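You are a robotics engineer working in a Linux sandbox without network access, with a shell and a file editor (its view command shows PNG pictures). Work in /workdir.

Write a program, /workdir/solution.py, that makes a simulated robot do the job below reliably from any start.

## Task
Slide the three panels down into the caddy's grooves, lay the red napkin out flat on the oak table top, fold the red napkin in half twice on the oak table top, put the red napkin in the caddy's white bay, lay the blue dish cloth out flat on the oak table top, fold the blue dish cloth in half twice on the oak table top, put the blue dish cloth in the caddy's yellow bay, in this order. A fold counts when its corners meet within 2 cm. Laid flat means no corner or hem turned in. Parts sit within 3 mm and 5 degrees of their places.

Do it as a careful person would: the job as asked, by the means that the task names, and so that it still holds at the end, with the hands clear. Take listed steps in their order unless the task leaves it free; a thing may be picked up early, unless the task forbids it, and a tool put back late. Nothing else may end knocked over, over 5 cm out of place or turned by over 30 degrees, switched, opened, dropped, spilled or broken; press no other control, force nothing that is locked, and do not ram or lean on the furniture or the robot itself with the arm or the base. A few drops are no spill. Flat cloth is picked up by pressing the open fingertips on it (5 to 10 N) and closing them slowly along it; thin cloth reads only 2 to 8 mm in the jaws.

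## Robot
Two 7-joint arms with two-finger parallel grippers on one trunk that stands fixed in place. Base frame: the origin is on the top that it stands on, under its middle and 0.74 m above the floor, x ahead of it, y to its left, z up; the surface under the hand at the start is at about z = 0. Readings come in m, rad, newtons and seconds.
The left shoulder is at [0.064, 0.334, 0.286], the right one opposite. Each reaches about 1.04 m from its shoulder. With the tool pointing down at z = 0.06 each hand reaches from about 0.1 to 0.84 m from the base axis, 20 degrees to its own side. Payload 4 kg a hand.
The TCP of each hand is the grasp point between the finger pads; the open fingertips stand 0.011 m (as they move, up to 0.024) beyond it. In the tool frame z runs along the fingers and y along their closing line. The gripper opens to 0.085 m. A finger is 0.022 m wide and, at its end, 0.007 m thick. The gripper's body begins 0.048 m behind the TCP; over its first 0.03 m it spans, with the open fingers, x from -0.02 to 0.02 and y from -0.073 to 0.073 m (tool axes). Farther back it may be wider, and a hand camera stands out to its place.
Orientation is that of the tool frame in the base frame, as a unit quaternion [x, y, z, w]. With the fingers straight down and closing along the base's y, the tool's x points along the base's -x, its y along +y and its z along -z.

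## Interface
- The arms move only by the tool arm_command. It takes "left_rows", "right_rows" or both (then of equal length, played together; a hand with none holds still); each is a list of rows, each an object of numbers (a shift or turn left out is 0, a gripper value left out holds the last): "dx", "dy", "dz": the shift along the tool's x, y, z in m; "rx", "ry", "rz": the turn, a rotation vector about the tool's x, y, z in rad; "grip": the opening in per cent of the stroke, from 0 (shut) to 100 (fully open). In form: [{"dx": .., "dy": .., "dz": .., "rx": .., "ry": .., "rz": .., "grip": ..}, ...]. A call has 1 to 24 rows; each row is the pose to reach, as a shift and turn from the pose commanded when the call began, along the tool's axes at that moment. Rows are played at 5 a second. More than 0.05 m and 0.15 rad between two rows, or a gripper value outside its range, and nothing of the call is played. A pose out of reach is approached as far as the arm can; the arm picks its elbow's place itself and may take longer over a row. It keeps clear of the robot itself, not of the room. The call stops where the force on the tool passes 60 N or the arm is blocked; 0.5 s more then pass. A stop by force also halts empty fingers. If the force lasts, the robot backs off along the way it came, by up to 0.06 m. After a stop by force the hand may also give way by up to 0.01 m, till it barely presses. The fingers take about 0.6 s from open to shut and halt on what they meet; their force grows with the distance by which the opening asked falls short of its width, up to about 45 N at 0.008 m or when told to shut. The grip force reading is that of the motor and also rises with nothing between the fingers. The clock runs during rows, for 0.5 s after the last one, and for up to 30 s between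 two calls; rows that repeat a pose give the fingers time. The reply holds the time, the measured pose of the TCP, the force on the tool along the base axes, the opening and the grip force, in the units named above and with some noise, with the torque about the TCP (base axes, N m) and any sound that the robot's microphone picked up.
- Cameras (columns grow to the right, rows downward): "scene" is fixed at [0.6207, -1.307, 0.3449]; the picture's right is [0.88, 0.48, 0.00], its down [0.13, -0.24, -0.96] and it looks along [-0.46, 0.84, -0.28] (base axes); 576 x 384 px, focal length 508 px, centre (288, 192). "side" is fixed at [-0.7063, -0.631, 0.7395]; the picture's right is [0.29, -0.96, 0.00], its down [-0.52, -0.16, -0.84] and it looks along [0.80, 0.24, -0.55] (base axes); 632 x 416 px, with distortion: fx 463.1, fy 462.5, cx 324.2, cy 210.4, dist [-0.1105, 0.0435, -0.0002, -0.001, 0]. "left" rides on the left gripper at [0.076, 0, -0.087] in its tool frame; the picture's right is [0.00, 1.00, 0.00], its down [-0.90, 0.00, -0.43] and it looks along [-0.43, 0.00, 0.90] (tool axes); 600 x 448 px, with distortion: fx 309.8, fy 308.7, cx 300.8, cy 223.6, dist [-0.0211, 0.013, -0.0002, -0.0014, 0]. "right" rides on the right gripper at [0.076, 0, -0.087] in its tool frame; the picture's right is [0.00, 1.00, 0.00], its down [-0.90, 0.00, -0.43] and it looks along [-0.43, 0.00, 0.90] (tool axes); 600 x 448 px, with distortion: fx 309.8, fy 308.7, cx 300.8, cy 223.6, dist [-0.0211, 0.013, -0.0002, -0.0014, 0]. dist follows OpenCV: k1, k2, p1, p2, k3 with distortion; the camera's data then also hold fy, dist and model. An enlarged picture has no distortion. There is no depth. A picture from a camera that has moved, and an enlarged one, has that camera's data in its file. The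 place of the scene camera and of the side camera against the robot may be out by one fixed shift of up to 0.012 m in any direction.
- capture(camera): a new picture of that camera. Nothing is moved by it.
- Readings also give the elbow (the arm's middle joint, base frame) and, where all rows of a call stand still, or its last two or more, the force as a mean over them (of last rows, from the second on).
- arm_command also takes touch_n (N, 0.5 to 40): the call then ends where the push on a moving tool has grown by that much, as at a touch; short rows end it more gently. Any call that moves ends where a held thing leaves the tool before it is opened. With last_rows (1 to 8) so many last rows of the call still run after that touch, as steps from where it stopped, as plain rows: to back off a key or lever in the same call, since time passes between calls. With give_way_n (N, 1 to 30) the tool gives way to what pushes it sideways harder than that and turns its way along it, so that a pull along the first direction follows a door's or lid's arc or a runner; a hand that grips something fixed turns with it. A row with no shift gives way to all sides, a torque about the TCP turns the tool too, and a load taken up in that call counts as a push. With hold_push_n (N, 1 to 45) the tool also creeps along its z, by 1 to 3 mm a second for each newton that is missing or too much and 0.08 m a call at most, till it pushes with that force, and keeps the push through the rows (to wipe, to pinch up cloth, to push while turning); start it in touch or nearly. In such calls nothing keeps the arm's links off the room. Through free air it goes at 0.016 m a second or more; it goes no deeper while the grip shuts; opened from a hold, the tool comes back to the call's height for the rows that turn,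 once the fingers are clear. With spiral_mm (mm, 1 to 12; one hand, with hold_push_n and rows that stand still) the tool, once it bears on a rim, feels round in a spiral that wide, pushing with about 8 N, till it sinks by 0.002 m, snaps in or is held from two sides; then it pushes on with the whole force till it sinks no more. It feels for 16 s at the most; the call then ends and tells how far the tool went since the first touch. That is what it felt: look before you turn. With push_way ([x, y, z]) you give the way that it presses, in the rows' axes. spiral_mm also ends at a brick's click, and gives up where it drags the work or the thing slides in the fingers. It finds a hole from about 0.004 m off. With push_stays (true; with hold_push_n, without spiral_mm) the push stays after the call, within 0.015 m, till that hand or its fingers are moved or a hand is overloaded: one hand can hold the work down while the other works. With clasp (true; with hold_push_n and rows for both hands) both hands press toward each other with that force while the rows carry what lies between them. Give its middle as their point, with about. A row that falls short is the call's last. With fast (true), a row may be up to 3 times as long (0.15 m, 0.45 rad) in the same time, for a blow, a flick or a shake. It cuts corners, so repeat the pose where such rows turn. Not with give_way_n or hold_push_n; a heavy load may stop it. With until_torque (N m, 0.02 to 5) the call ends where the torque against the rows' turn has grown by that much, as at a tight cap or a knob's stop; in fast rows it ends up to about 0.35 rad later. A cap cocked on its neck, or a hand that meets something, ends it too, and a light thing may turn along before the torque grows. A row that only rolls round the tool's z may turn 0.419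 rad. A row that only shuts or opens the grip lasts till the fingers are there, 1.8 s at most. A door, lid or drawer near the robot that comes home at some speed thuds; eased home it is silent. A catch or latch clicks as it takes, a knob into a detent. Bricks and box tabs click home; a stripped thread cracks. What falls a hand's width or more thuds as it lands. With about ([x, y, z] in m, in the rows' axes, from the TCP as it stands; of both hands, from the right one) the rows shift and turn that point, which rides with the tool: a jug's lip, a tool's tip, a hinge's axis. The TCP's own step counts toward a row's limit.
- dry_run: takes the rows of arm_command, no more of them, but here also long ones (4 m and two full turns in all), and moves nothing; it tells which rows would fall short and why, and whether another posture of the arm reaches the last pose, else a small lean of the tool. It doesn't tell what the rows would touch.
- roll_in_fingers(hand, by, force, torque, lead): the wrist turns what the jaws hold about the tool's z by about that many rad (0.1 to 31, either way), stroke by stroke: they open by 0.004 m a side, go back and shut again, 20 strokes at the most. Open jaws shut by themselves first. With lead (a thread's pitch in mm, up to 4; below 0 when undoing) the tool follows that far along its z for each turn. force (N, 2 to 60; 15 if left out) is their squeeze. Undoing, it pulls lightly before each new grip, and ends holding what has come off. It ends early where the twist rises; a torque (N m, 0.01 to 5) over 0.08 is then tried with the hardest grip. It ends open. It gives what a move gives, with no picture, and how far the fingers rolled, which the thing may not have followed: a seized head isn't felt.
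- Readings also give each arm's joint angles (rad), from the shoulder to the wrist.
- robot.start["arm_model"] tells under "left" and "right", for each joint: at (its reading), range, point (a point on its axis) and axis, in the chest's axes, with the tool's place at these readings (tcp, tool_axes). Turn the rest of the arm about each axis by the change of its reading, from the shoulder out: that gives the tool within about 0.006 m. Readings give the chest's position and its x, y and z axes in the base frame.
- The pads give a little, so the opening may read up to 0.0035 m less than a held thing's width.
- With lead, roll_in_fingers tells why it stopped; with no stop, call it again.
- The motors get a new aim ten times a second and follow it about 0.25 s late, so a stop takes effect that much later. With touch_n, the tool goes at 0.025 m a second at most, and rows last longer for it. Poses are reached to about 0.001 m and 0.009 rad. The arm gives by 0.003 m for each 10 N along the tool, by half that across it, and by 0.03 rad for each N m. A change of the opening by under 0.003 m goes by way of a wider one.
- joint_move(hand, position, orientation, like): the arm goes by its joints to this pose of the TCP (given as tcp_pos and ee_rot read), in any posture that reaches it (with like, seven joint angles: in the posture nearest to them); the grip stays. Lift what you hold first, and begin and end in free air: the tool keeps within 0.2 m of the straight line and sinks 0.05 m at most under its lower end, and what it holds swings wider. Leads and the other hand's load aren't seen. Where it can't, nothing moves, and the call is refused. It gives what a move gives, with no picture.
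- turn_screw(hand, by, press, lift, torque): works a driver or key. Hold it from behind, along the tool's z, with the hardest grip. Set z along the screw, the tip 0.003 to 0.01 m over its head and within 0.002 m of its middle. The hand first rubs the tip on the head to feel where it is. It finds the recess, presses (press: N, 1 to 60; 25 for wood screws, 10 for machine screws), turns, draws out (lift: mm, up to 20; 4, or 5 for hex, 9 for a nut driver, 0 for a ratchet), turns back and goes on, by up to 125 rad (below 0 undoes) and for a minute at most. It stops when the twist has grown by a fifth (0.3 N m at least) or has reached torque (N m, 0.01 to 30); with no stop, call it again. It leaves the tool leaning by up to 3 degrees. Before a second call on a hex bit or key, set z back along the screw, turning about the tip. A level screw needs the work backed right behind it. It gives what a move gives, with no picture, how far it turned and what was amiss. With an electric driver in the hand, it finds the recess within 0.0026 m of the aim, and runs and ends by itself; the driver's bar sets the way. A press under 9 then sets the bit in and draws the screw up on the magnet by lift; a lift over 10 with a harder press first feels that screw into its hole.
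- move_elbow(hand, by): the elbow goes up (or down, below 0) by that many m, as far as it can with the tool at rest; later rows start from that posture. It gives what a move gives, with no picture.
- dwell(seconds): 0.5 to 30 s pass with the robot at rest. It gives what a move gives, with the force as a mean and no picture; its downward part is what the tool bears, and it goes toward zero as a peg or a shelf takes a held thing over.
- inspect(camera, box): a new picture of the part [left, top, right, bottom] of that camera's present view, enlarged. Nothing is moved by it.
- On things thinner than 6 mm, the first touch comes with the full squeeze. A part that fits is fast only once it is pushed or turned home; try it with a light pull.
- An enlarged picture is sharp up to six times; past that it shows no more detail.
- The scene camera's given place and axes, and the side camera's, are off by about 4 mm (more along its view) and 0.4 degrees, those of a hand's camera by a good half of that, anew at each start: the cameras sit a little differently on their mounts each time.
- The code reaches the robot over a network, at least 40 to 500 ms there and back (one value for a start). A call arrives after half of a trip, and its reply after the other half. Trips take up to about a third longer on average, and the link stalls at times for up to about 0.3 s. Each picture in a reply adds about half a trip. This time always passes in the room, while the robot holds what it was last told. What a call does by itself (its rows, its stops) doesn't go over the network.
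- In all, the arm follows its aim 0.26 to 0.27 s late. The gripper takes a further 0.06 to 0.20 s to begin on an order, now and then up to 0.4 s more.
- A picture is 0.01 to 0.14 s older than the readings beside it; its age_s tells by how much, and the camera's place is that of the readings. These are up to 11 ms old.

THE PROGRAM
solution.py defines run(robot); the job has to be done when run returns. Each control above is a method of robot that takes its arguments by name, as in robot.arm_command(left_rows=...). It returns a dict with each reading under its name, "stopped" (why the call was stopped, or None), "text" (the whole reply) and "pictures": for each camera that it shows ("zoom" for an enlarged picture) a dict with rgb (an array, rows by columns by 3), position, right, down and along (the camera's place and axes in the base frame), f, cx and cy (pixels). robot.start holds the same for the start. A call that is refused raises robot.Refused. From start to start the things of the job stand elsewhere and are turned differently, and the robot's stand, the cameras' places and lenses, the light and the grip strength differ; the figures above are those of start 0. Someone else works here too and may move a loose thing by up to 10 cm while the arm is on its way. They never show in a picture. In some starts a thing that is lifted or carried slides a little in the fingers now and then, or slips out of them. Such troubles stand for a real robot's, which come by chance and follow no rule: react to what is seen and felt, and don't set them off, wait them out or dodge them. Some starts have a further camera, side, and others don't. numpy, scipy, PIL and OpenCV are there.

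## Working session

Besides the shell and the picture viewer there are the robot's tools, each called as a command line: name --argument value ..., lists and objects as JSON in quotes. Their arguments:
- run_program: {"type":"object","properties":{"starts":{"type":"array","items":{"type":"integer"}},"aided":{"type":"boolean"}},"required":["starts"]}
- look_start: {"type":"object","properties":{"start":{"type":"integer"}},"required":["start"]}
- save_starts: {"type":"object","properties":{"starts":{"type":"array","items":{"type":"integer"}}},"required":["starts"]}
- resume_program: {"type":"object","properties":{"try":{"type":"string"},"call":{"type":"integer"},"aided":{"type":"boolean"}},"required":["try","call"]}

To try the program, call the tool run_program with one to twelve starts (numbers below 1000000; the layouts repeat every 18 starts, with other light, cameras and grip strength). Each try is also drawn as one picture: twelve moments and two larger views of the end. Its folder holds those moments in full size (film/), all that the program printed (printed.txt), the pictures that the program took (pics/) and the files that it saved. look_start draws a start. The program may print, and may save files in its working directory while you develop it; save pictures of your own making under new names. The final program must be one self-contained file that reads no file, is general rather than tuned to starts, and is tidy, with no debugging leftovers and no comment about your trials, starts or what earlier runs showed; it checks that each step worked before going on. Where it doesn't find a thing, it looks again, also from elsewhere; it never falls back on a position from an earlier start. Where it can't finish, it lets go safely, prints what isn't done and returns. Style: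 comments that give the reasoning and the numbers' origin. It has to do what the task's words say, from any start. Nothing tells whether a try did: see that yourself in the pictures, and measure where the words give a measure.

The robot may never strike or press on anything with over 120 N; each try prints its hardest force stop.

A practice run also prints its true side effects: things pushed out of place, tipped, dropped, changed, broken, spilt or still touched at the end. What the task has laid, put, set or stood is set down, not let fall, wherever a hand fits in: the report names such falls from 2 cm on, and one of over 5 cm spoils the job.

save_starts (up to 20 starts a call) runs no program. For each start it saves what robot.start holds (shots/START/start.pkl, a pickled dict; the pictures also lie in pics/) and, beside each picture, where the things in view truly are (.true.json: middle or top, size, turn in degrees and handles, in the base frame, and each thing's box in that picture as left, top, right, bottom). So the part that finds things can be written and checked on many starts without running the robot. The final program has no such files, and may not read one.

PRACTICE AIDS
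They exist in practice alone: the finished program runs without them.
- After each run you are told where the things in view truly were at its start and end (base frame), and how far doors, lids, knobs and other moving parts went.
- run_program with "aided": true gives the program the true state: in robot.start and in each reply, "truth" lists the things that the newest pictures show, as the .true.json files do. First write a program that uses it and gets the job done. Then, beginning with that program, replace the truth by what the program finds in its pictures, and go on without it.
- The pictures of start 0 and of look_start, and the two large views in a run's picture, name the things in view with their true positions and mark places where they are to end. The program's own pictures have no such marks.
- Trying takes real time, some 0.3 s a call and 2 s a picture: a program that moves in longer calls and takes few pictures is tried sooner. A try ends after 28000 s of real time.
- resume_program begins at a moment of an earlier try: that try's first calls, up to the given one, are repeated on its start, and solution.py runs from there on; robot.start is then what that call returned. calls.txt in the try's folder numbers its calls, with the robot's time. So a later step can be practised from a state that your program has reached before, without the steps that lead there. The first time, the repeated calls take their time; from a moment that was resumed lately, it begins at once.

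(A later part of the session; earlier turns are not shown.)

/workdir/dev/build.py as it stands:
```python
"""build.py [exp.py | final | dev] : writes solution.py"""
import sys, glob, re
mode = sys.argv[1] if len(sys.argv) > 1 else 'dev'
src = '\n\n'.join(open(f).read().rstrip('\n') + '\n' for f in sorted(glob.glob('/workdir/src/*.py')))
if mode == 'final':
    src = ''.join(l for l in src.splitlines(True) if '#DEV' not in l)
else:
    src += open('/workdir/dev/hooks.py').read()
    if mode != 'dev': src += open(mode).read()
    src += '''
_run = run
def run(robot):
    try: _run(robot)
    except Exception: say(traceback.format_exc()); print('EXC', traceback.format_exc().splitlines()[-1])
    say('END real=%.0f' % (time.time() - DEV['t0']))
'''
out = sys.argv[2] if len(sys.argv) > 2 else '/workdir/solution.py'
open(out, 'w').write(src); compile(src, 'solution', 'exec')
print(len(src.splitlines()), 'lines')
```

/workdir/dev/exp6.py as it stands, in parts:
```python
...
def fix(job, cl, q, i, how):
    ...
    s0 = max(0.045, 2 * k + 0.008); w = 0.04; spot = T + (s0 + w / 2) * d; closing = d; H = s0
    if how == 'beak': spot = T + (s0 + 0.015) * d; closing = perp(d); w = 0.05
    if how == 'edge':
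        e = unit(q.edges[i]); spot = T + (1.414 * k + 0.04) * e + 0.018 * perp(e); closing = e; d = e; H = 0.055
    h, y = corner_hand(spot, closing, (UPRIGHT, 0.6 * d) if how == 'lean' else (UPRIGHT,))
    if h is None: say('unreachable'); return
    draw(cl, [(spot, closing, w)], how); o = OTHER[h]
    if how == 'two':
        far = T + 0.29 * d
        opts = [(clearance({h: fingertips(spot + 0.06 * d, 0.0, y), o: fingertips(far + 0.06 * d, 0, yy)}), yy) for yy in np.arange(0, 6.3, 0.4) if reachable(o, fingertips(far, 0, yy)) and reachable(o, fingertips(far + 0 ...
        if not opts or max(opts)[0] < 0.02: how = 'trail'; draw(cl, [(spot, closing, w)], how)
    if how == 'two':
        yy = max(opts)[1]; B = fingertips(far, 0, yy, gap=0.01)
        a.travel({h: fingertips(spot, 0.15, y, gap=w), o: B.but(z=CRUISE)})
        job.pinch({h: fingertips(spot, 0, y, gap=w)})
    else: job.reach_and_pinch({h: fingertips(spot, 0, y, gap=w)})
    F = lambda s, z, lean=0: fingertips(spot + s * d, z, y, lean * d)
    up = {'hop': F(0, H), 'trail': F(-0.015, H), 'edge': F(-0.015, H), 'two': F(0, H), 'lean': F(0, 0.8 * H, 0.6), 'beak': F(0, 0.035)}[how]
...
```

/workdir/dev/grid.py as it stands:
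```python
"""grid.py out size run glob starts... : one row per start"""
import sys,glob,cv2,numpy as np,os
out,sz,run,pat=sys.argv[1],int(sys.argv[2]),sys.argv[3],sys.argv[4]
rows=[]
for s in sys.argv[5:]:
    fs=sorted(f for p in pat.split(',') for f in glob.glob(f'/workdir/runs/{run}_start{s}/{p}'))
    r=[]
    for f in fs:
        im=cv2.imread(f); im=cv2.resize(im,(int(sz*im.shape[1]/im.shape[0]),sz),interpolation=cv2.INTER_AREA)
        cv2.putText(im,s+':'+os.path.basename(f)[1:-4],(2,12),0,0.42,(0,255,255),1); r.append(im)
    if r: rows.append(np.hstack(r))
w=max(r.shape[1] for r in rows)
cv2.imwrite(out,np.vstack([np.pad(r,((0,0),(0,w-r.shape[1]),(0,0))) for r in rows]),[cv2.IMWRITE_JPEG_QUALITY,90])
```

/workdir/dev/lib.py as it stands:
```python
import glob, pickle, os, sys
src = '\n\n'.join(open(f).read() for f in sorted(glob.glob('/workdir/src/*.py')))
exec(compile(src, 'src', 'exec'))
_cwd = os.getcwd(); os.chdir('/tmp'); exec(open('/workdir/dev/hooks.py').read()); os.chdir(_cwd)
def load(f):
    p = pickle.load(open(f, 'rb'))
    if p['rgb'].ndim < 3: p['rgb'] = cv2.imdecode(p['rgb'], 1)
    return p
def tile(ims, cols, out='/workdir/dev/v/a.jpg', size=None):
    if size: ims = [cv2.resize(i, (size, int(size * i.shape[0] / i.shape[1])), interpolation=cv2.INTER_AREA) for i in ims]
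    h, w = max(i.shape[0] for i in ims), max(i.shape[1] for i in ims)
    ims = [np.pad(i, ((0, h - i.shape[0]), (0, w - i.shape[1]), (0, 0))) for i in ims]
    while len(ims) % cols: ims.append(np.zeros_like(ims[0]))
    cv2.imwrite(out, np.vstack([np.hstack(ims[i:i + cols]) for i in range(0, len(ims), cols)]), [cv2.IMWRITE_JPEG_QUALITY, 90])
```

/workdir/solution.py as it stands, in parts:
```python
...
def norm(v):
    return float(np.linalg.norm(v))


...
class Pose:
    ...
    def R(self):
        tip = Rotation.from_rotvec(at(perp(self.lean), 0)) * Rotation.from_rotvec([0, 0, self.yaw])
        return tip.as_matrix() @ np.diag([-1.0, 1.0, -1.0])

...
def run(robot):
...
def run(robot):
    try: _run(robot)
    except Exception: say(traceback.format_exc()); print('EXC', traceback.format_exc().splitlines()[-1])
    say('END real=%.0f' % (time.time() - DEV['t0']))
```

View /workdir/dev/v/a.jpg

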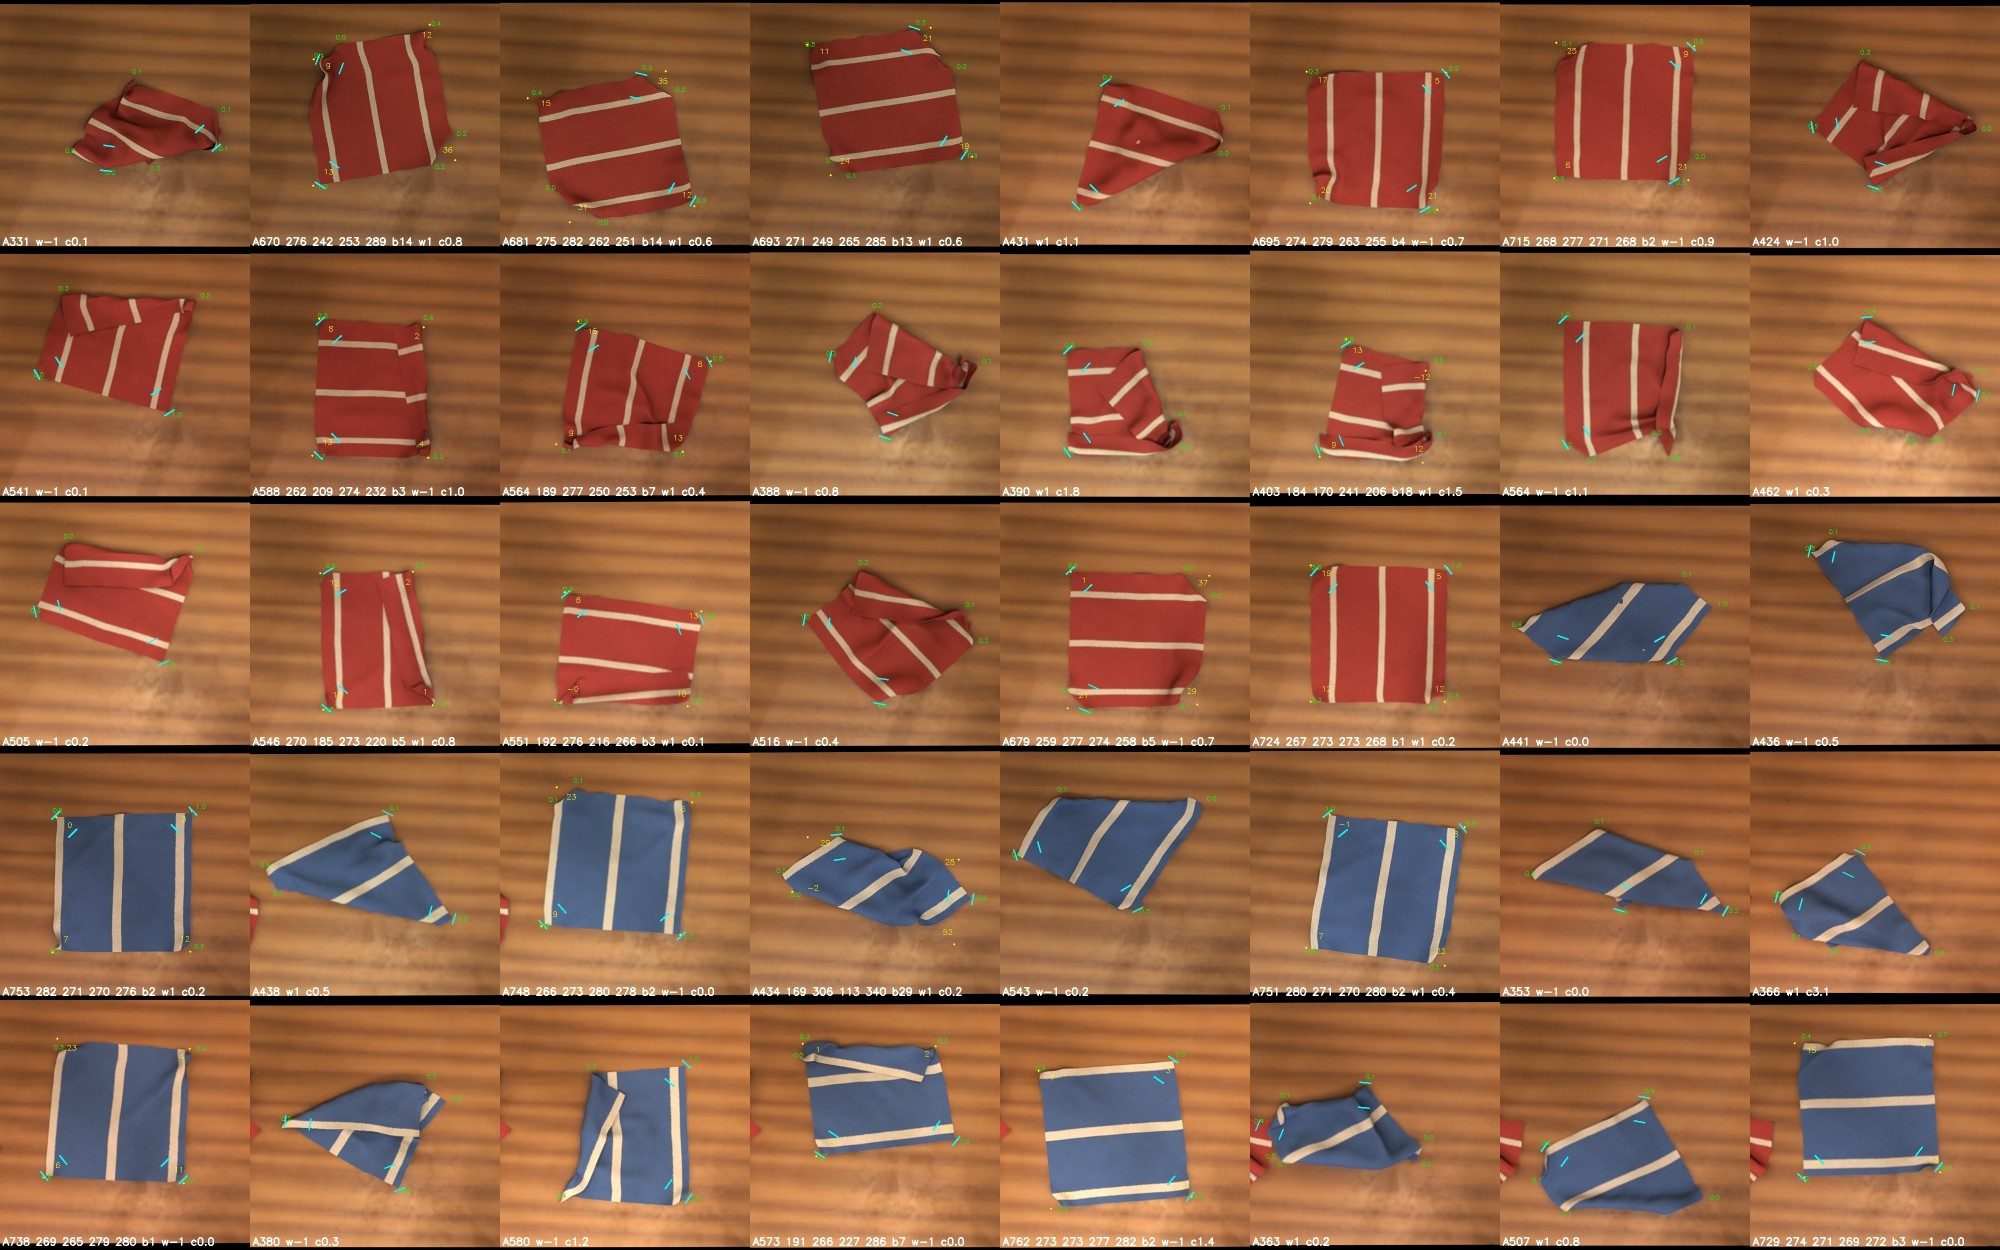

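```bash
cd /workdir; cat > dev/mock.py <<'E'
"""kinematic stand-in for the robot: mock.py start picfile... (pictures are handed out in turn for look_down)"""
import sys, os, pickle, numpy as np, cv2, importlib.util
from scipy.spatial.transform import Rotation as Rot
class Refused(Exception): pass
class Robot:
    Refused = Refused
    def __init__(s, k, pics):
        s.start = pickle.load(open(f'/workdir/shots/{k}/start.pkl', 'rb')); s.r = dict(s.start); s.pics = pics; s.i = 0
    def arm_command(s, touch_n=None, hold_push_n=None, **kw):
        stopped = None; r = dict(s.r); n = 0
        for h, y0, sg in (('left', .33, 1), ('right', -.33, -1)):
            rows = kw.get(h + '_rows')
            if not rows: continue
            assert 1 <= len(rows) <= 24; n = len(rows)
            p0 = np.array(r[h + '_tcp_pos']); R0 = Rot.from_quat(r[h + '_ee_rot']); lp, lR = p0, R0
            for row in rows:
                p = p0 + R0.apply([row.get(k, 0) for k in ('dx', 'dy', 'dz')]); R = R0 * Rot.from_rotvec([row.get(k, 0) for k in ('rx', 'ry', 'rz')])
                if np.linalg.norm(p - lp) > 0.05 or (lR.inv() * R).magnitude() > 0.15: raise Refused('step %s %s' % (np.linalg.norm(p - lp), (lR.inv() * R).magnitude()))
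                if p[2] < 0.024 and touch_n: p[2] = 0.025; stopped = 'as much as was asked'
                M = R.as_matrix(); w = p - 0.3095 * M[:, 2]; d = np.linalg.norm(w - [0.06, y0, 0.286])
                if not 0.25 < d < 0.725: print('REACH', h, p.round(3), round(d, 3))
                if p[2] < 0.021: print('LOW', h, p.round(3))
                w0 = lp - 0.3095 * lR.as_matrix()[:, 2]
                dy = -(lR.inv() * R).as_rotvec()[2] - (np.arctan2(w[1] - y0, w[0] - .06) - np.arctan2(w0[1] - y0, w0[0] - .06))
                j = list(r[h + '_joint angles']); j[6] -= sg * dy; r[h + '_joint angles'] = j
                if abs(j[6]) > 3.12: print('J7', h, p.round(3), round(j[6], 2))
                if 'grip' in row: r[h + '_gripper_width'] = max(0.002, row['grip'] * 0.00085)
                lp, lR = p, R
            r[h + '_tcp_pos'] = lp.tolist(); r[h + '_ee_rot'] = lR.as_quat().tolist()
        r['clock'] += n / 5 + 0.8; r['stopped'] = stopped; r['text'] = ''; s.r = r
        return r
    def inspect(s, camera, box):
        f = s.pics[min(s.i, len(s.pics) - 1)]
        if box == [122, 0, 478, 266]: s.i += 1
        p = pickle.load(open(f, 'rb'))
        if p['rgb'].ndim < 3: p['rgb'] = cv2.imdecode(p['rgb'], 1)
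        return dict(pictures=dict(zoom=p), text='', stopped=None)
os.makedirs('/tmp/mock', exist_ok=True); pics = [os.path.abspath(f) for f in sys.argv[2:]]; os.chdir('/tmp/mock'); os.system('rm -f *')
spec = importlib.util.spec_from_file_location('sol', '/workdir/solution.py'); m = importlib.util.module_from_spec(spec); spec.loader.exec_module(m)
m.run(Robot(int(sys.argv[1]), pics)); print(open('log.txt').read()[-3500:])
E
R=runs/007_start10; python3 dev/mock.py 10 $R/p01* $R/p02* $R/p04* $R/p04* $R/p04* $R/p04* $R/p04* $R/p04* $R/p04* $R/p04* $R/p07* $R/p09* | cut -c1-170
```

```text
REACH right [ 0.225 -0.15   0.024] 0.248
REACH right [ 0.222 -0.153  0.024] 0.245
REACH right [ 0.219 -0.156  0.024] 0.241
REACH right [ 0.217 -0.158  0.024] 0.237
REACH right [ 0.214 -0.161  0.024] 0.234
REACH right [ 0.214 -0.161  0.061] 0.244
#8 t=16 pinched real=1 l [0.337, 0.172, 0.025] w0.0020 F[-0.3, -0.8, -0.1] | r [0.4, -0.48, 0.3] w0.0850 F[0.7, 0.0, -0.3]
#19 t=44 pinched real=1 l [0.397, 0.117, 0.025] w0.0020 F[-0.3, -0.8, -0.1] | r [0.257, -0.012, 0.025] w0.0020 F[0.7, 0.0, -0.3]
#22 t=55 taut real=1 l [0.58, 0.19, 0.345] w0.0020 F[-0.3, -0.8, -0.1] | r [0.58, -0.19, 0.345] w0.0020 F[0.7, 0.0, -0.3]
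#32 t=78 pinched real=2 l [0.467, 0.087, 0.025] w0.0020 F[-0.3, -0.8, -0.1] | r [0.4, -0.48, 0.3] w0.0850 F[0.7, 0.0, -0.3]
#42 t=91 RESULT beak before 19 after 19 area 724
#46 t=101 pinched real=3 l [0.443, 0.111, 0.025] w0.0020 F[-0.3, -0.8, -0.1] | r [0.4, -0.48, 0.3] w0.0850 F[0.7, 0.0, -0.3]
#56 t=117 RESULT edge before 19 after 19 area 724
#60 t=126 pinched real=3 l [0.463, 0.083, 0.025] w0.0020 F[-0.3, -0.8, -0.1] | r [0.4, -0.48, 0.3] w0.0850 F[0.7, 0.0, -0.3]
#70 t=140 RESULT hop before 19 after 19 area 724
#74 t=149 pinched real=4 l [0.463, 0.083, 0.025] w0.0020 F[-0.3, -0.8, -0.1] | r [0.4, -0.48, 0.3] w0.0850 F[0.7, 0.0, -0.3]
#84 t=164 RESULT trail before 19 after 19 area 724
#88 t=174 pinched real=4 l [0.463, 0.083, 0.025] w0.0020 F[-0.3, -0.8, -0.1] | r [0.302, -0.074, 0.17] w0.0100 F[0.7, 0.0, -0.3]
#94 t=183 two real=5 l [0.421, 0.042, 0.075] w0.0400 F[-0.3, -0.8, -0.1] | r [0.214, -0.161, 0.024] w0.0100 F[0.7, 0.0, -0.3]
#98 t=189 RESULT two before 19 after 19 area 724
#102 t=199 pinched real=5 l [0.463, 0.083, 0.025] w0.0020 F[-0.3, -0.8, -0.1] | r [0.4, -0.48, 0.3] w0.0850 F[0.7, 0.0, -0.3]
#112 t=213 RESULT lean before 19 after 19 area 724
#116 t=222 pinched real=6 l [0.467, 0.087, 0.025] w0.0020 F[-0.3, -0.8, -0.1] | r [0.4, -0.48, 0.3] w0.0850 F[0.7, 0.0, -0.3]
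#126 t=235 RESULT beak before 19 after 19 area 724
#131 t=249 pinched real=6 l [0.258, -0.005, 0.025] w0.0020 F[-0.3, -0.8, -0.1] | r [0.485, -0.008, 0.025] w0.0020 F[0.7, 0.0, -0.3]
#143 t=276 pinched real=7 l [0.392, 0.114, 0.025] w0.0020 F[-0.3, -0.8, -0.1] | r [0.39, -0.116, 0.025] w0.0020 F[0.7, 0.0, -0.3]
#154 t=298 pinched real=7 l [0.38, 0.48, 0.3] w0.0850 F[-0.3, -0.8, -0.1] | r [0.394, -0.018, 0.025] w0.0020 F[0.7, 0.0, -0.3]
#167 t=322 pinched real=8 l [0.38, 0.48, 0.3] w0.0850 F[-0.3, -0.8, -0.1] | r [0.441, -0.022, 0.025] w0.0020 F[0.7, 0.0, -0.3]
#178 t=346 pinched real=8 l [0.38, 0.48, 0.3] w0.0850 F[-0.3, -0.8, -0.1] | r [0.394, -0.018, 0.025] w0.0020 F[0.7, 0.0, -0.3]
#187 t=363 END real=9
```

```bash
cd /workdir; sed -i 's/far = T + 0.29 \* d/far = T + 0.25 * d/; s/fingertips(far + 0.09 \* d, 0, yy))\]/fingertips(far + 0.125 * d, 0, yy))]/' dev/exp6.py; python3 dev/build.py dev/exp6.py
```

```text
819 lines
```

run_program --starts '[0,1,2,3,4,5,6,7,8,9,10,11]'

```text
start 0: the program ran to its end; ended at 147 s after 52 calls; force stops 0; side effects: none; picture: runs/008_start0/film.png
truly, at the start (base frame, m): linen caddy middle [0.188, -0.547, 0.02], turned -83.0 degrees; caddy panel middle [0.091, -0.759, 0.043], turned -19.0 degrees; caddy panel middle [0.076, -0.802, 0.043], turned -19.0 degrees; caddy panel middle [0.061, -0.846, 0.043], turned -19.0 degrees; red napkin middle [0.369, 0.272, 0.014]; oak table top top [0.33, -0.28, 0.0], turned 90.0 degrees; caddy's white bay top [0.091, -0.56, 0.008], turned -83.0 degrees; blue dish cloth middle [0.403, -0.829, 0.019]; caddy's yellow bay top [0.285, -0.535, 0.008], turned -83.0 degrees
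truly, at the end (base frame, m): linen caddy middle [0.188, -0.547, 0.02], turned -83.0 degrees; caddy panel middle [0.091, -0.759, 0.043], turned -19.0 degrees; caddy panel middle [0.076, -0.802, 0.043], turned -19.0 degrees; caddy panel middle [0.061, -0.846, 0.043], turned -19.0 degrees; red napkin middle [0.486, -0.046, 0.003]; oak table top top [0.33, -0.28, 0.0], turned 90.0 degrees; caddy's white bay top [0.091, -0.56, 0.008], turned -83.0 degrees; blue dish cloth middle [0.403, -0.829, 0.019]; caddy's yellow bay top [0.285, -0.535, 0.008], turned -83.0 degrees
truly, parts that move: white praline box right front ear turns from 90 (shut) to 0 (open) degrees: -0 at the start, -0 to -0 on the way, -0 at the end; white praline box right side turns from 90 (shut) to 0 (open) degrees: 0 at the start, 0 to 0 on the way, 0 at the end; door lever turns from 0 (shut) to 40 (open) degrees: -0 at the start, -0 to -0 on the way, -0 at the end

start 1: the program ran to its end; ended at 325 s after 136 calls; force stops 0; side effects: none; picture: runs/008_start1/film.png
truly, at the start (base frame, m): linen caddy middle [0.19, -0.547, 0.02], turned -84.0 degrees; caddy panel middle [0.091, -0.776, 0.043], turned 9.0 degrees; caddy panel middle [0.098, -0.821, 0.043], turned 9.0 degrees; caddy panel middle [0.105, -0.867, 0.043], turned 9.0 degrees; red napkin middle [0.362, 0.302, 0.015]; oak table top top [0.33, -0.28, 0.0], turned 90.0 degrees; caddy's white bay top [0.093, -0.557, 0.008], turned -84.0 degrees; blue dish cloth middle [0.375, -0.843, 0.019]; caddy's yellow bay top [0.287, -0.537, 0.008], turned -84.0 degrees
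truly, at the end (base frame, m): linen caddy middle [0.19, -0.547, 0.02], turned -84.0 degrees; caddy panel middle [0.091, -0.776, 0.043], turned 9.0 degrees; caddy panel middle [0.098, -0.821, 0.043], turned 9.0 degrees; caddy panel middle [0.105, -0.867, 0.043], turned 9.0 degrees; red napkin middle [0.362, 0.302, 0.015]; oak table top top [0.33, -0.28, 0.0], turned 90.0 degrees; caddy's white bay top [0.093, -0.557, 0.008], turned -84.0 degrees; blue dish cloth middle [0.461, -0.098, 0.004]; caddy's yellow bay top [0.287, -0.537, 0.008], turned -84.0 degrees
truly, parts that move: door lever turns from 0 (shut) to 40 (open) degrees: -0 at the start, -0 to -0 on the way, -0 at the end

start 2: the program ran to its end; ended at 197 s after 98 calls; force stops 0; side effects: none; picture: runs/008_start2/film.png
truly, at the start (base frame, m): linen caddy middle [0.203, -0.557, 0.02], turned -81.0 degrees; caddy panel middle [0.105, -0.768, 0.043], turned -2.0 degrees; caddy panel middle [0.104, -0.814, 0.043], turned -2.0 degrees; caddy panel middle [0.102, -0.86, 0.043], turned -2.0 degrees; red napkin middle [0.389, 0.311, 0.014]; oak table top top [0.33, -0.28, 0.0], turned 90.0 degrees; caddy's white bay top [0.106, -0.572, 0.008], turned -81.0 degrees; blue dish cloth middle [0.337, -0.821, 0.017]; caddy's yellow bay top [0.299, -0.543, 0.008], turned -81.0 degrees; slotted stand middle [0.104, -0.814, 0.012], turned -92.0 degrees
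truly, at the end (base frame, m): linen caddy middle [0.203, -0.557, 0.02], turned -81.0 degrees; caddy panel middle [0.105, -0.768, 0.043], turned -2.0 degrees; caddy panel middle [0.104, -0.814, 0.043], turned -2.0 degrees; caddy panel middle [0.102, -0.86, 0.043], turned -2.0 degrees; red napkin middle [0.463, -0.071, 0.004]; oak table top top [0.33, -0.28, 0.0], turned 90.0 degrees; caddy's white bay top [0.106, -0.572, 0.008], turned -81.0 degrees; blue dish cloth middle [0.337, -0.821, 0.017]; caddy's yellow bay top [0.299, -0.543, 0.008], turned -81.0 degrees
truly, parts that move: white praline box front wall turns from 90 (shut) to 0 (open) degrees: -0 at the start, -0 to -0 on the way, -0 at the end; white praline box inner wall turns from 90 (shut) to 0 (open) degrees: 0 at the start, 0 to 0 on the way, 0 at the end; white praline box wall top turns from 90 (shut) to 0 (open) degrees: -0 at the start, -0 to -0 on the way, -0 at the end; white praline box back wall turns from 90 (shut) to 0 (open) degrees: -0 at the start, -0 to -0 on the way, -0 at the end; door lever turns from 0 (shut) to 40 (open) degrees: -0 at the start, -0 to -0 on the way, -0 at the end

start 3: the program ran to its end; ended at 520 s after 203 calls; force stops 0; side effects: none; picture: runs/008_start3/film.png
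truly, at the start (base frame, m): linen caddy middle [0.165, -0.546, 0.02], turned -90.0 degrees; caddy panel middle [0.071, -0.73, 0.043], turned 18.0 degrees; caddy panel middle [0.085, -0.774, 0.043], turned 18.0 degrees; caddy panel middle [0.099, -0.818, 0.043], turned 18.0 degrees; red napkin middle [0.329, 0.259, 0.014]; oak table top top [0.33, -0.23, 0.0], turned 90.0 degrees; caddy's white bay top [0.068, -0.547, 0.008], turned -90.0 degrees; blue dish cloth middle [0.364, -0.823, 0.017]; caddy's yellow bay top [0.263, -0.546, 0.008], turned -90.0 degrees
truly, at the end (base frame, m): linen caddy middle [0.165, -0.546, 0.02], turned -90.0 degrees; caddy panel middle [0.071, -0.73, 0.043], turned 18.0 degrees; caddy panel middle [0.085, -0.774, 0.043], turned 18.0 degrees; caddy panel middle [0.099, -0.818, 0.043], turned 18.0 degrees; red napkin middle [0.33, 0.259, 0.014]; oak table top top [0.33, -0.23, 0.0], turned 90.0 degrees; caddy's white bay top [0.068, -0.547, 0.008], turned -90.0 degrees; blue dish cloth middle [0.406, -0.008, 0.011]; caddy's yellow bay top [0.263, -0.546, 0.008], turned -90.0 degrees
truly, parts that move: door lever turns from 0 (shut) to 40 (open) degrees: -0 at the start, -0 to -0 on the way, -0 at the end; white praline box right side turns from 90 (shut) to 0 (open) degrees: 0 at the start, 0 to 0 on the way, 0 at the end; white praline box right front ear turns from 90 (shut) to 0 (open) degrees: -0 at the start, -0 to -0 on the way, -0 at the end; white praline box right back ear turns from 90 (shut) to 0 (open) degrees: 0 at the start, 0 to 0 on the way, 0 at the end

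start 4: the program ran to its end; ended at 219 s after 81 calls; force stops 0; side effects: none; picture: runs/008_start4/film.png
truly, at the start (base frame, m): linen caddy middle [0.175, -0.536, 0.02], turned -83.0 degrees; caddy panel middle [0.088, -0.745, 0.043], turned -21.0 degrees; caddy panel middle [0.071, -0.788, 0.043], turned -21.0 degrees; caddy panel middle [0.054, -0.831, 0.043], turned -21.0 degrees; red napkin middle [0.37, 0.282, 0.018]; oak table top top [0.33, -0.28, 0.0], turned 90.0 degrees; caddy's white bay top [0.078, -0.548, 0.008], turned -83.0 degrees; blue dish cloth middle [0.343, -0.813, 0.019]; caddy's yellow bay top [0.272, -0.523, 0.008], turned -83.0 degrees
truly, at the end (base frame, m): linen caddy middle [0.175, -0.536, 0.02], turned -83.0 degrees; caddy panel middle [0.088, -0.745, 0.043], turned -21.0 degrees; caddy panel middle [0.071, -0.788, 0.043], turned -21.0 degrees; caddy panel middle [0.054, -0.831, 0.043], turned -21.0 degrees; red napkin middle [0.431, 0.038, 0.004]; oak table top top [0.33, -0.28, 0.0], turned 90.0 degrees; caddy's white bay top [0.078, -0.548, 0.008], turned -83.0 degrees; blue dish cloth middle [0.343, -0.813, 0.019]; caddy's yellow bay top [0.272, -0.523, 0.008], turned -83.0 degrees
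truly, parts that move: white praline box front wall turns from 90 (shut) to 0 (open) degrees: -0 at the start, -0 to -0 on the way, -0 at the end; white praline box wall top turns from 90 (shut) to 0 (open) degrees: -0 at the start, -0 to -0 on the way, -0 at the end; white praline box inner wall turns from 90 (shut) to 0 (open) degrees: 0 at the start, 0 to 0 on the way, 0 at the end; white praline box right front ear turns from 90 (shut) to 0 (open) degrees: -0 at the start, -0 to -0 on the way, -0 at the end; white praline box right side turns from 90 (shut) to 0 (open) degrees: 0 at the start, 0 to 0 on the way, 0 at the end

start 5: the program ran to its end; ended at 102 s after 41 calls; force stops 0; side effects: none; picture: runs/008_start5/film.png
truly, at the start (base frame, m): linen caddy middle [0.187, -0.562, 0.02], turned -96.0 degrees; caddy panel middle [0.079, -0.748, 0.043], turned 7.0 degrees; caddy panel middle [0.084, -0.794, 0.043], turned 7.0 degrees; caddy panel middle [0.089, -0.84, 0.043], turned 7.0 degrees; red napkin middle [0.417, 0.29, 0.013]; oak table top top [0.33, -0.28, 0.0], turned 90.0 degrees; caddy's white bay top [0.09, -0.551, 0.008], turned -96.0 degrees; blue dish cloth middle [0.31, -0.805, 0.022]; caddy's yellow bay top [0.284, -0.573, 0.008], turned -96.0 degrees
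truly, at the end (base frame, m): linen caddy middle [0.187, -0.562, 0.02], turned -96.0 degrees; caddy panel middle [0.079, -0.748, 0.043], turned 7.0 degrees; caddy panel middle [0.084, -0.794, 0.043], turned 7.0 degrees; caddy panel middle [0.089, -0.84, 0.043], turned 7.0 degrees; red napkin middle [0.417, 0.29, 0.013]; oak table top top [0.33, -0.28, 0.0], turned 90.0 degrees; caddy's white bay top [0.09, -0.551, 0.008], turned -96.0 degrees; blue dish cloth middle [0.474, 0.018, 0.004]; caddy's yellow bay top [0.284, -0.573, 0.008], turned -96.0 degrees
truly, parts that move: door lever turns from 0 (shut) to 40 (open) degrees: -0 at the start, -0 to -0 on the way, -0 at the end

start 6: the program ran to its end; ended at 222 s after 85 calls; force stops 0; side effects: none; picture: runs/008_start6/film.png
truly, at the start (base frame, m): linen caddy middle [0.198, -0.524, 0.02], turned -83.0 degrees; caddy panel middle [0.097, -0.75, 0.043], turned -6.0 degrees; caddy panel middle [0.092, -0.795, 0.043], turned -6.0 degrees; caddy panel middle [0.087, -0.841, 0.043], turned -6.0 degrees; red napkin middle [0.336, 0.238, 0.016]; oak table top top [0.33, -0.28, 0.0], turned 90.0 degrees; caddy's white bay top [0.102, -0.536, 0.008], turned -83.0 degrees; blue dish cloth middle [0.331, -0.828, 0.02]; caddy's yellow bay top [0.295, -0.512, 0.008], turned -83.0 degrees
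truly, at the end (base frame, m): linen caddy middle [0.198, -0.524, 0.02], turned -83.0 degrees; caddy panel middle [0.097, -0.75, 0.043], turned -6.0 degrees; caddy panel middle [0.092, -0.795, 0.043], turned -6.0 degrees; caddy panel middle [0.087, -0.841, 0.043], turned -6.0 degrees; red napkin middle [0.474, 0.061, 0.002]; oak table top top [0.33, -0.28, 0.0], turned 90.0 degrees; caddy's white bay top [0.102, -0.536, 0.008], turned -83.0 degrees; blue dish cloth middle [0.331, -0.828, 0.02]; caddy's yellow bay top [0.295, -0.512, 0.008], turned -83.0 degrees
truly, parts that move: white praline box front wall turns from 90 (shut) to 0 (open) degrees: -0 at the start, -0 to -0 on the way, -0 at the end; white praline box wall top turns from 90 (shut) to 0 (open) degrees: -0 at the start, -0 to -0 on the way, -0 at the end; white praline box right front ear turns from 90 (shut) to 0 (open) degrees: -0 at the start, -0 to -0 on the way, -0 at the end; white praline box right side turns from 90 (shut) to 0 (open) degrees: 0 at the start, 0 to 0 on the way, 0 at the end; white praline box inner wall turns from 90 (shut) to 0 (open) degrees: 0 at the start, 0 to 0 on the way, 0 at the end; white praline box back wall turns from 90 (shut) to 0 (open) degrees: -0 at the start, -0 to -0 on the way, -0 at the end; door lever turns from 0 (shut) to 40 (open) degrees: -0 at the start, -0 to -0 on the way, -0 at the end

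start 7: the program ran to its end; ended at 156 s after 66 calls; force stops 0; side effects: none; picture: runs/008_start7/film.png
truly, at the start (base frame, m): linen caddy middle [0.2, -0.545, 0.02], turned -90.0 degrees; caddy panel middle [0.069, -0.743, 0.043], turned 7.0 degrees; caddy panel middle [0.075, -0.789, 0.043], turned 7.0 degrees; caddy panel middle [0.081, -0.834, 0.043], turned 7.0 degrees; red napkin middle [0.372, 0.271, 0.013]; oak table top top [0.33, -0.28, 0.0], turned 90.0 degrees; caddy's white bay top [0.103, -0.544, 0.008], turned -90.0 degrees; blue dish cloth middle [0.347, -0.847, 0.022]; caddy's yellow bay top [0.298, -0.545, 0.008], turned -90.0 degrees
truly, at the end (base frame, m): linen caddy middle [0.2, -0.545, 0.02], turned -90.0 degrees; caddy panel middle [0.069, -0.743, 0.043], turned 7.0 degrees; caddy panel middle [0.075, -0.789, 0.043], turned 7.0 degrees; caddy panel middle [0.081, -0.834, 0.043], turned 7.0 degrees; red napkin middle [0.372, 0.271, 0.013]; oak table top top [0.33, -0.28, 0.0], turned 90.0 degrees; caddy's white bay top [0.103, -0.544, 0.008], turned -90.0 degrees; blue dish cloth middle [0.428, -0.008, 0.002]; caddy's yellow bay top [0.298, -0.545, 0.008], turned -90.0 degrees
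truly, parts that move: door lever turns from 0 (shut) to 40 (open) degrees: -0 at the start, -0 to -0 on the way, -0 at the end

start 8: the program ran to its end; ended at 239 s after 108 calls; force stops 0; side effects: none; picture: runs/008_start8/film.png
truly, at the start (base frame, m): linen caddy middle [0.185, -0.554, 0.02], turned -88.0 degrees; caddy panel middle [0.076, -0.759, 0.043], turned 9.0 degrees; caddy panel middle [0.083, -0.804, 0.043], turned 9.0 degrees; caddy panel middle [0.091, -0.85, 0.043], turned 9.0 degrees; red napkin middle [0.335, 0.287, 0.014]; oak table top top [0.33, -0.28, 0.0], turned 90.0 degrees; caddy's white bay top [0.088, -0.558, 0.008], turned -88.0 degrees; blue dish cloth middle [0.362, -0.831, 0.015]; caddy's yellow bay top [0.283, -0.55, 0.008], turned -88.0 degrees
truly, at the end (base frame, m): linen caddy middle [0.185, -0.554, 0.02], turned -88.0 degrees; caddy panel middle [0.076, -0.759, 0.043], turned 9.0 degrees; caddy panel middle [0.083, -0.804, 0.043], turned 9.0 degrees; caddy panel middle [0.091, -0.85, 0.043], turned 9.0 degrees; red napkin middle [0.29, -0.069, 0.004]; oak table top top [0.33, -0.28, 0.0], turned 90.0 degrees; caddy's white bay top [0.088, -0.558, 0.008], turned -88.0 degrees; blue dish cloth middle [0.362, -0.831, 0.015]; caddy's yellow bay top [0.283, -0.55, 0.008], turned -88.0 degrees
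truly, parts that move: white praline box front wall turns from 90 (shut) to 0 (open) degrees: -0 at the start, -0 to -0 on the way, -0 at the end; white praline box inner wall turns from 90 (shut) to 0 (open) degrees: 0 at the start, 0 to 0 on the way, 0 at the end; white praline box wall top turns from 90 (shut) to 0 (open) degrees: -0 at the start, -0 to -0 on the way, -0 at the end; white praline box right side turns from 90 (shut) to 0 (open) degrees: 0 at the start, 0 to 0 on the way, 0 at the end; white praline box right front ear turns from 90 (shut) to 0 (open) degrees: -0 at the start, -0 to -0 on the way, -0 at the end; door lever turns from 0 (shut) to 40 (open) degrees: -0 at the start, -0 to -0 on the way, -0 at the end

start 9: the program ran to its end; ended at 225 s after 102 calls; force stops 0; side effects: none; picture: runs/008_start9/film.png
truly, at the start (base frame, m): linen caddy middle [0.173, -0.564, 0.02], turned -86.0 degrees; caddy panel middle [0.054, -0.779, 0.043], turned 1.0 degrees; caddy panel middle [0.055, -0.825, 0.043], turned 1.0 degrees; caddy panel middle [0.056, -0.871, 0.043], turned 1.0 degrees; red napkin middle [0.415, 0.24, 0.015]; oak table top top [0.33, -0.28, 0.0], turned 90.0 degrees; caddy's white bay top [0.076, -0.571, 0.008], turned -86.0 degrees; blue dish cloth middle [0.315, -0.845, 0.018]; caddy's yellow bay top [0.271, -0.558, 0.008], turned -86.0 degrees
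truly, at the end (base frame, m): linen caddy middle [0.173, -0.564, 0.02], turned -86.0 degrees; caddy panel middle [0.054, -0.779, 0.043], turned 1.0 degrees; caddy panel middle [0.055, -0.825, 0.043], turned 1.0 degrees; caddy panel middle [0.056, -0.871, 0.043], turned 1.0 degrees; red napkin middle [0.415, 0.24, 0.014]; oak table top top [0.33, -0.28, 0.0], turned 90.0 degrees; caddy's white bay top [0.076, -0.571, 0.008], turned -86.0 degrees; blue dish cloth middle [0.305, -0.005, 0.003]; caddy's yellow bay top [0.271, -0.558, 0.008], turned -86.0 degrees
truly, parts that move: door lever turns from 0 (shut) to 40 (open) degrees: -0 at the start, -0 to -0 on the way, -0 at the end

start 10: the program ran to its end; ended at 112 s after 53 calls; force stops 0; side effects: none; picture: runs/008_start10/film.png
truly, at the start (base frame, m): linen caddy middle [0.192, -0.543, 0.02], turned -89.0 degrees; caddy panel middle [0.09, -0.777, 0.043], turned -13.0 degrees; caddy panel middle [0.08, -0.822, 0.043], turned -13.0 degrees; caddy panel middle [0.069, -0.867, 0.043], turned -13.0 degrees; red napkin middle [0.359, 0.245, 0.013]; oak table top top [0.33, -0.28, 0.0], turned 90.0 degrees; caddy's white bay top [0.095, -0.545, 0.008], turned -89.0 degrees; blue dish cloth middle [0.346, -0.815, 0.021]; caddy's yellow bay top [0.29, -0.542, 0.008], turned -89.0 degrees
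truly, at the end (base frame, m): linen caddy middle [0.192, -0.543, 0.02], turned -89.0 degrees; caddy panel middle [0.09, -0.777, 0.043], turned -13.0 degrees; caddy panel middle [0.08, -0.822, 0.043], turned -13.0 degrees; caddy panel middle [0.069, -0.867, 0.043], turned -13.0 degrees; red napkin middle [0.446, -0.1, 0.003]; oak table top top [0.33, -0.28, 0.0], turned 90.0 degrees; caddy's white bay top [0.095, -0.545, 0.008], turned -89.0 degrees; blue dish cloth middle [0.346, -0.815, 0.021]; caddy's yellow bay top [0.29, -0.542, 0.008], turned -89.0 degrees
truly, parts that move: white praline box inner wall turns from 90 (shut) to 0 (open) degrees: 0 at the start, 0 to 0 on the way, 0 at the end; white praline box wall top turns from 90 (shut) to 0 (open) degrees: -0 at the start, -0 to -0 on the way, -0 at the end; door lever turns from 0 (shut) to 40 (open) degrees: -0 at the start, -0 to -0 on the way, -0 at the end; white praline box front wall turns from 90 (shut) to 0 (open) degrees: -0 at the start, -0 to -0 on the way, -0 at the end; white praline box right side turns from 90 (shut) to 0 (open) degrees: 0 at the start, 0 to 0 on the way, 0 at the end; white praline box right front ear turns from 90 (shut) to 0 (open) degrees: -0 at the start, -0 to -0 on the way, -0 at the end

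start 11: the program ran to its end; ended at 151 s after 53 calls; force stops 0; side effects: none; picture: runs/008_start11/film.png
truly, at the start (base frame, m): linen caddy middle [0.185, -0.557, 0.02], turned -88.0 degrees; caddy panel middle [0.09, -0.786, 0.043], turned -17.0 degrees; caddy panel middle [0.076, -0.83, 0.043], turned -17.0 degrees; caddy panel middle [0.062, -0.874, 0.043], turned -17.0 degrees; red napkin middle [0.364, 0.289, 0.015]; oak table top top [0.33, -0.28, 0.0], turned 90.0 degrees; caddy's white bay top [0.087, -0.561, 0.008], turned -88.0 degrees; blue dish cloth middle [0.391, -0.848, 0.019]; caddy's yellow bay top [0.282, -0.554, 0.008], turned -88.0 degrees
truly, at the end (base frame, m): linen caddy middle [0.185, -0.557, 0.02], turned -88.0 degrees; caddy panel middle [0.09, -0.786, 0.043], turned -17.0 degrees; caddy panel middle [0.076, -0.83, 0.043], turned -17.0 degrees; caddy panel middle [0.062, -0.874, 0.043], turned -17.0 degrees; red napkin middle [0.364, 0.288, 0.015]; oak table top top [0.33, -0.28, 0.0], turned 90.0 degrees; caddy's white bay top [0.087, -0.561, 0.008], turned -88.0 degrees; blue dish cloth middle [0.462, 0.044, 0.005]; caddy's yellow bay top [0.282, -0.554, 0.008], turned -88.0 degrees
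truly, parts that move: door lever turns from 0 (shut) to 40 (open) degrees: -0 at the start, -0 to -0 on the way, -0 at the end; white praline box front wall turns from 90 (shut) to 0 (open) degrees: -0 at the start, -0 to -0 on the way, -0 at the end; white praline box wall top turns from 90 (shut) to 0 (open) degrees: -0 at the start, -0 to -0 on the way, -0 at the end; white praline box right side turns from 90 (shut) to 0 (open) degrees: 0 at the start, 0 to 0 on the way, 0 at the end; white praline box right front ear turns from 90 (shut) to 0 (open) degrees: -0 at the start, -0 to -0 on the way, -0 at the end; white praline box inner wall turns from 90 (shut) to 0 (open) degrees: 0 at the start, 0 to 0 on the way, 0 at the end; white praline box back wall turns from 90 (shut) to 0 (open) degrees: -0 at the start, -0 to -0 on the way, -0 at the end
```

```bash
cd /workdir; for s in 0 1 2 3 4 5 6 7 8 9 10 11; do echo "== $s"; grep -h "RESULT\|TROUBLE\|lost\|unreach\|Error\|\['" runs/008_start$s/log.txt | cut -c1-150 | sed 's/^#[0-9]* t=[0-9]* //' | tr '\n' ';'; echo; done; python3 dev/grid.py dev/v/a.jpg 165 008 'x*_it*.jpg,x*_g_*.jpg' 0 1 2 3 4 5 6 7 8 9 10 11
```

```text
== 0
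RESULT hop before 31 after 31 area 669;lost;
== 1
RESULT trail before 17 after 6 area 716;RESULT two before 21 after 5 area 721;RESULT lean before 13 after 19 area 733;RESULT beak before 19 after 16 area 721;RESULT edge before 16 after None area 590;lost;
== 2
TROUBLE a pinch missed;RESULT two before 30 after 22 area 721;RESULT lean before 25 after 38 area 721;RESULT beak before 38 after 26 area 679;RESULT edge before 26 after None area 558;lost;
== 3
['stopped in row 7 (right hand): the held thing left the tool; the commanded pose is now the measured one'];TROUBLE stopped in row 7 (right hand): the held thing left the tool; the commanded pose is now the measured one;RESULT lean before 15 after 13 area 748;RESULT beak before 13 after -4 area 713;RESULT tuck before -4 after 19 area 734;RESULT tuck before 10 after 7 area 739;RESULT tuck before 7 after 8 area 735;RESULT tuck before 8 after 10 area 739;RESULT tuck before 7 after 8 area 734;RESULT tuck before 8 after 9 area 740;RESULT tuck before 9 after 10 area 746;
== 4
TROUBLE a pinch missed;TROUBLE a pinch missed;RESULT beak before 27 after 16 area 656;lost;
== 5
RESULT edge before 21 after None area 598;lost;
== 6
RESULT hop before 25 after 47 area 710;RESULT trail before 25 after None area 619;lost;
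== 7
RESULT trail before 15 after 23 area 728;RESULT two before 23 after None area 657;lost;
== 8
RESULT two before 16 after 16 area 729;RESULT lean before 20 after 19 area 714;RESULT beak before 19 after 7 area 692;RESULT tuck before 7 after 17 area 730;RESULT edge before 17 after None area 588;lost;
== 9
TROUBLE the pinch missed;TROUBLE the pinch missed;RESULT lean before 14 after 20 area 749;RESULT tuck before 10 after 15 area 777;RESULT beak before 15 after -5 area 722;RESULT edge before 14 after None area 607;lost;
== 10
RESULT beak before 18 after 13 area 688;RESULT edge before 15 after None area 593;lost;
== 11
RESULT edge before 34 after None area 630;lost;
```

View /workdir/dev/v/a.jpg

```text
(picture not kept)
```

```bash
cd /workdir; python3 - <<'E'
import sys; sys.path.insert(0,'dev')
from lib import *
ims=[]
for s,names in ((1,('trail','two','lean','beak')),(2,('two','lean')),(8,('two','lean','beak')),(6,('hop',)),(9,('lean','beak'))):
    fs=sorted(glob.glob(f'runs/008_start{s}/x*.jpg'))
    for n in names:
        i=[k for k,f in enumerate(fs) if f.endswith('_z%s.jpg'%n)][0]
        a=cv2.resize(cv2.imread(fs[i]),(360,270)); b=cv2.resize(cv2.imread(fs[i+1]),(360,270)); c=cv2.resize(cv2.imread(fs[i+2])[60:480,60:480],(270,270))
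        cv2.putText(a,'%d %s'%(s,n),(3,15),0,0.6,(0,255,255),1); ims.append(np.hstack([a,b,c]))
tile(ims,2)
E
```

```text
(no output)
```

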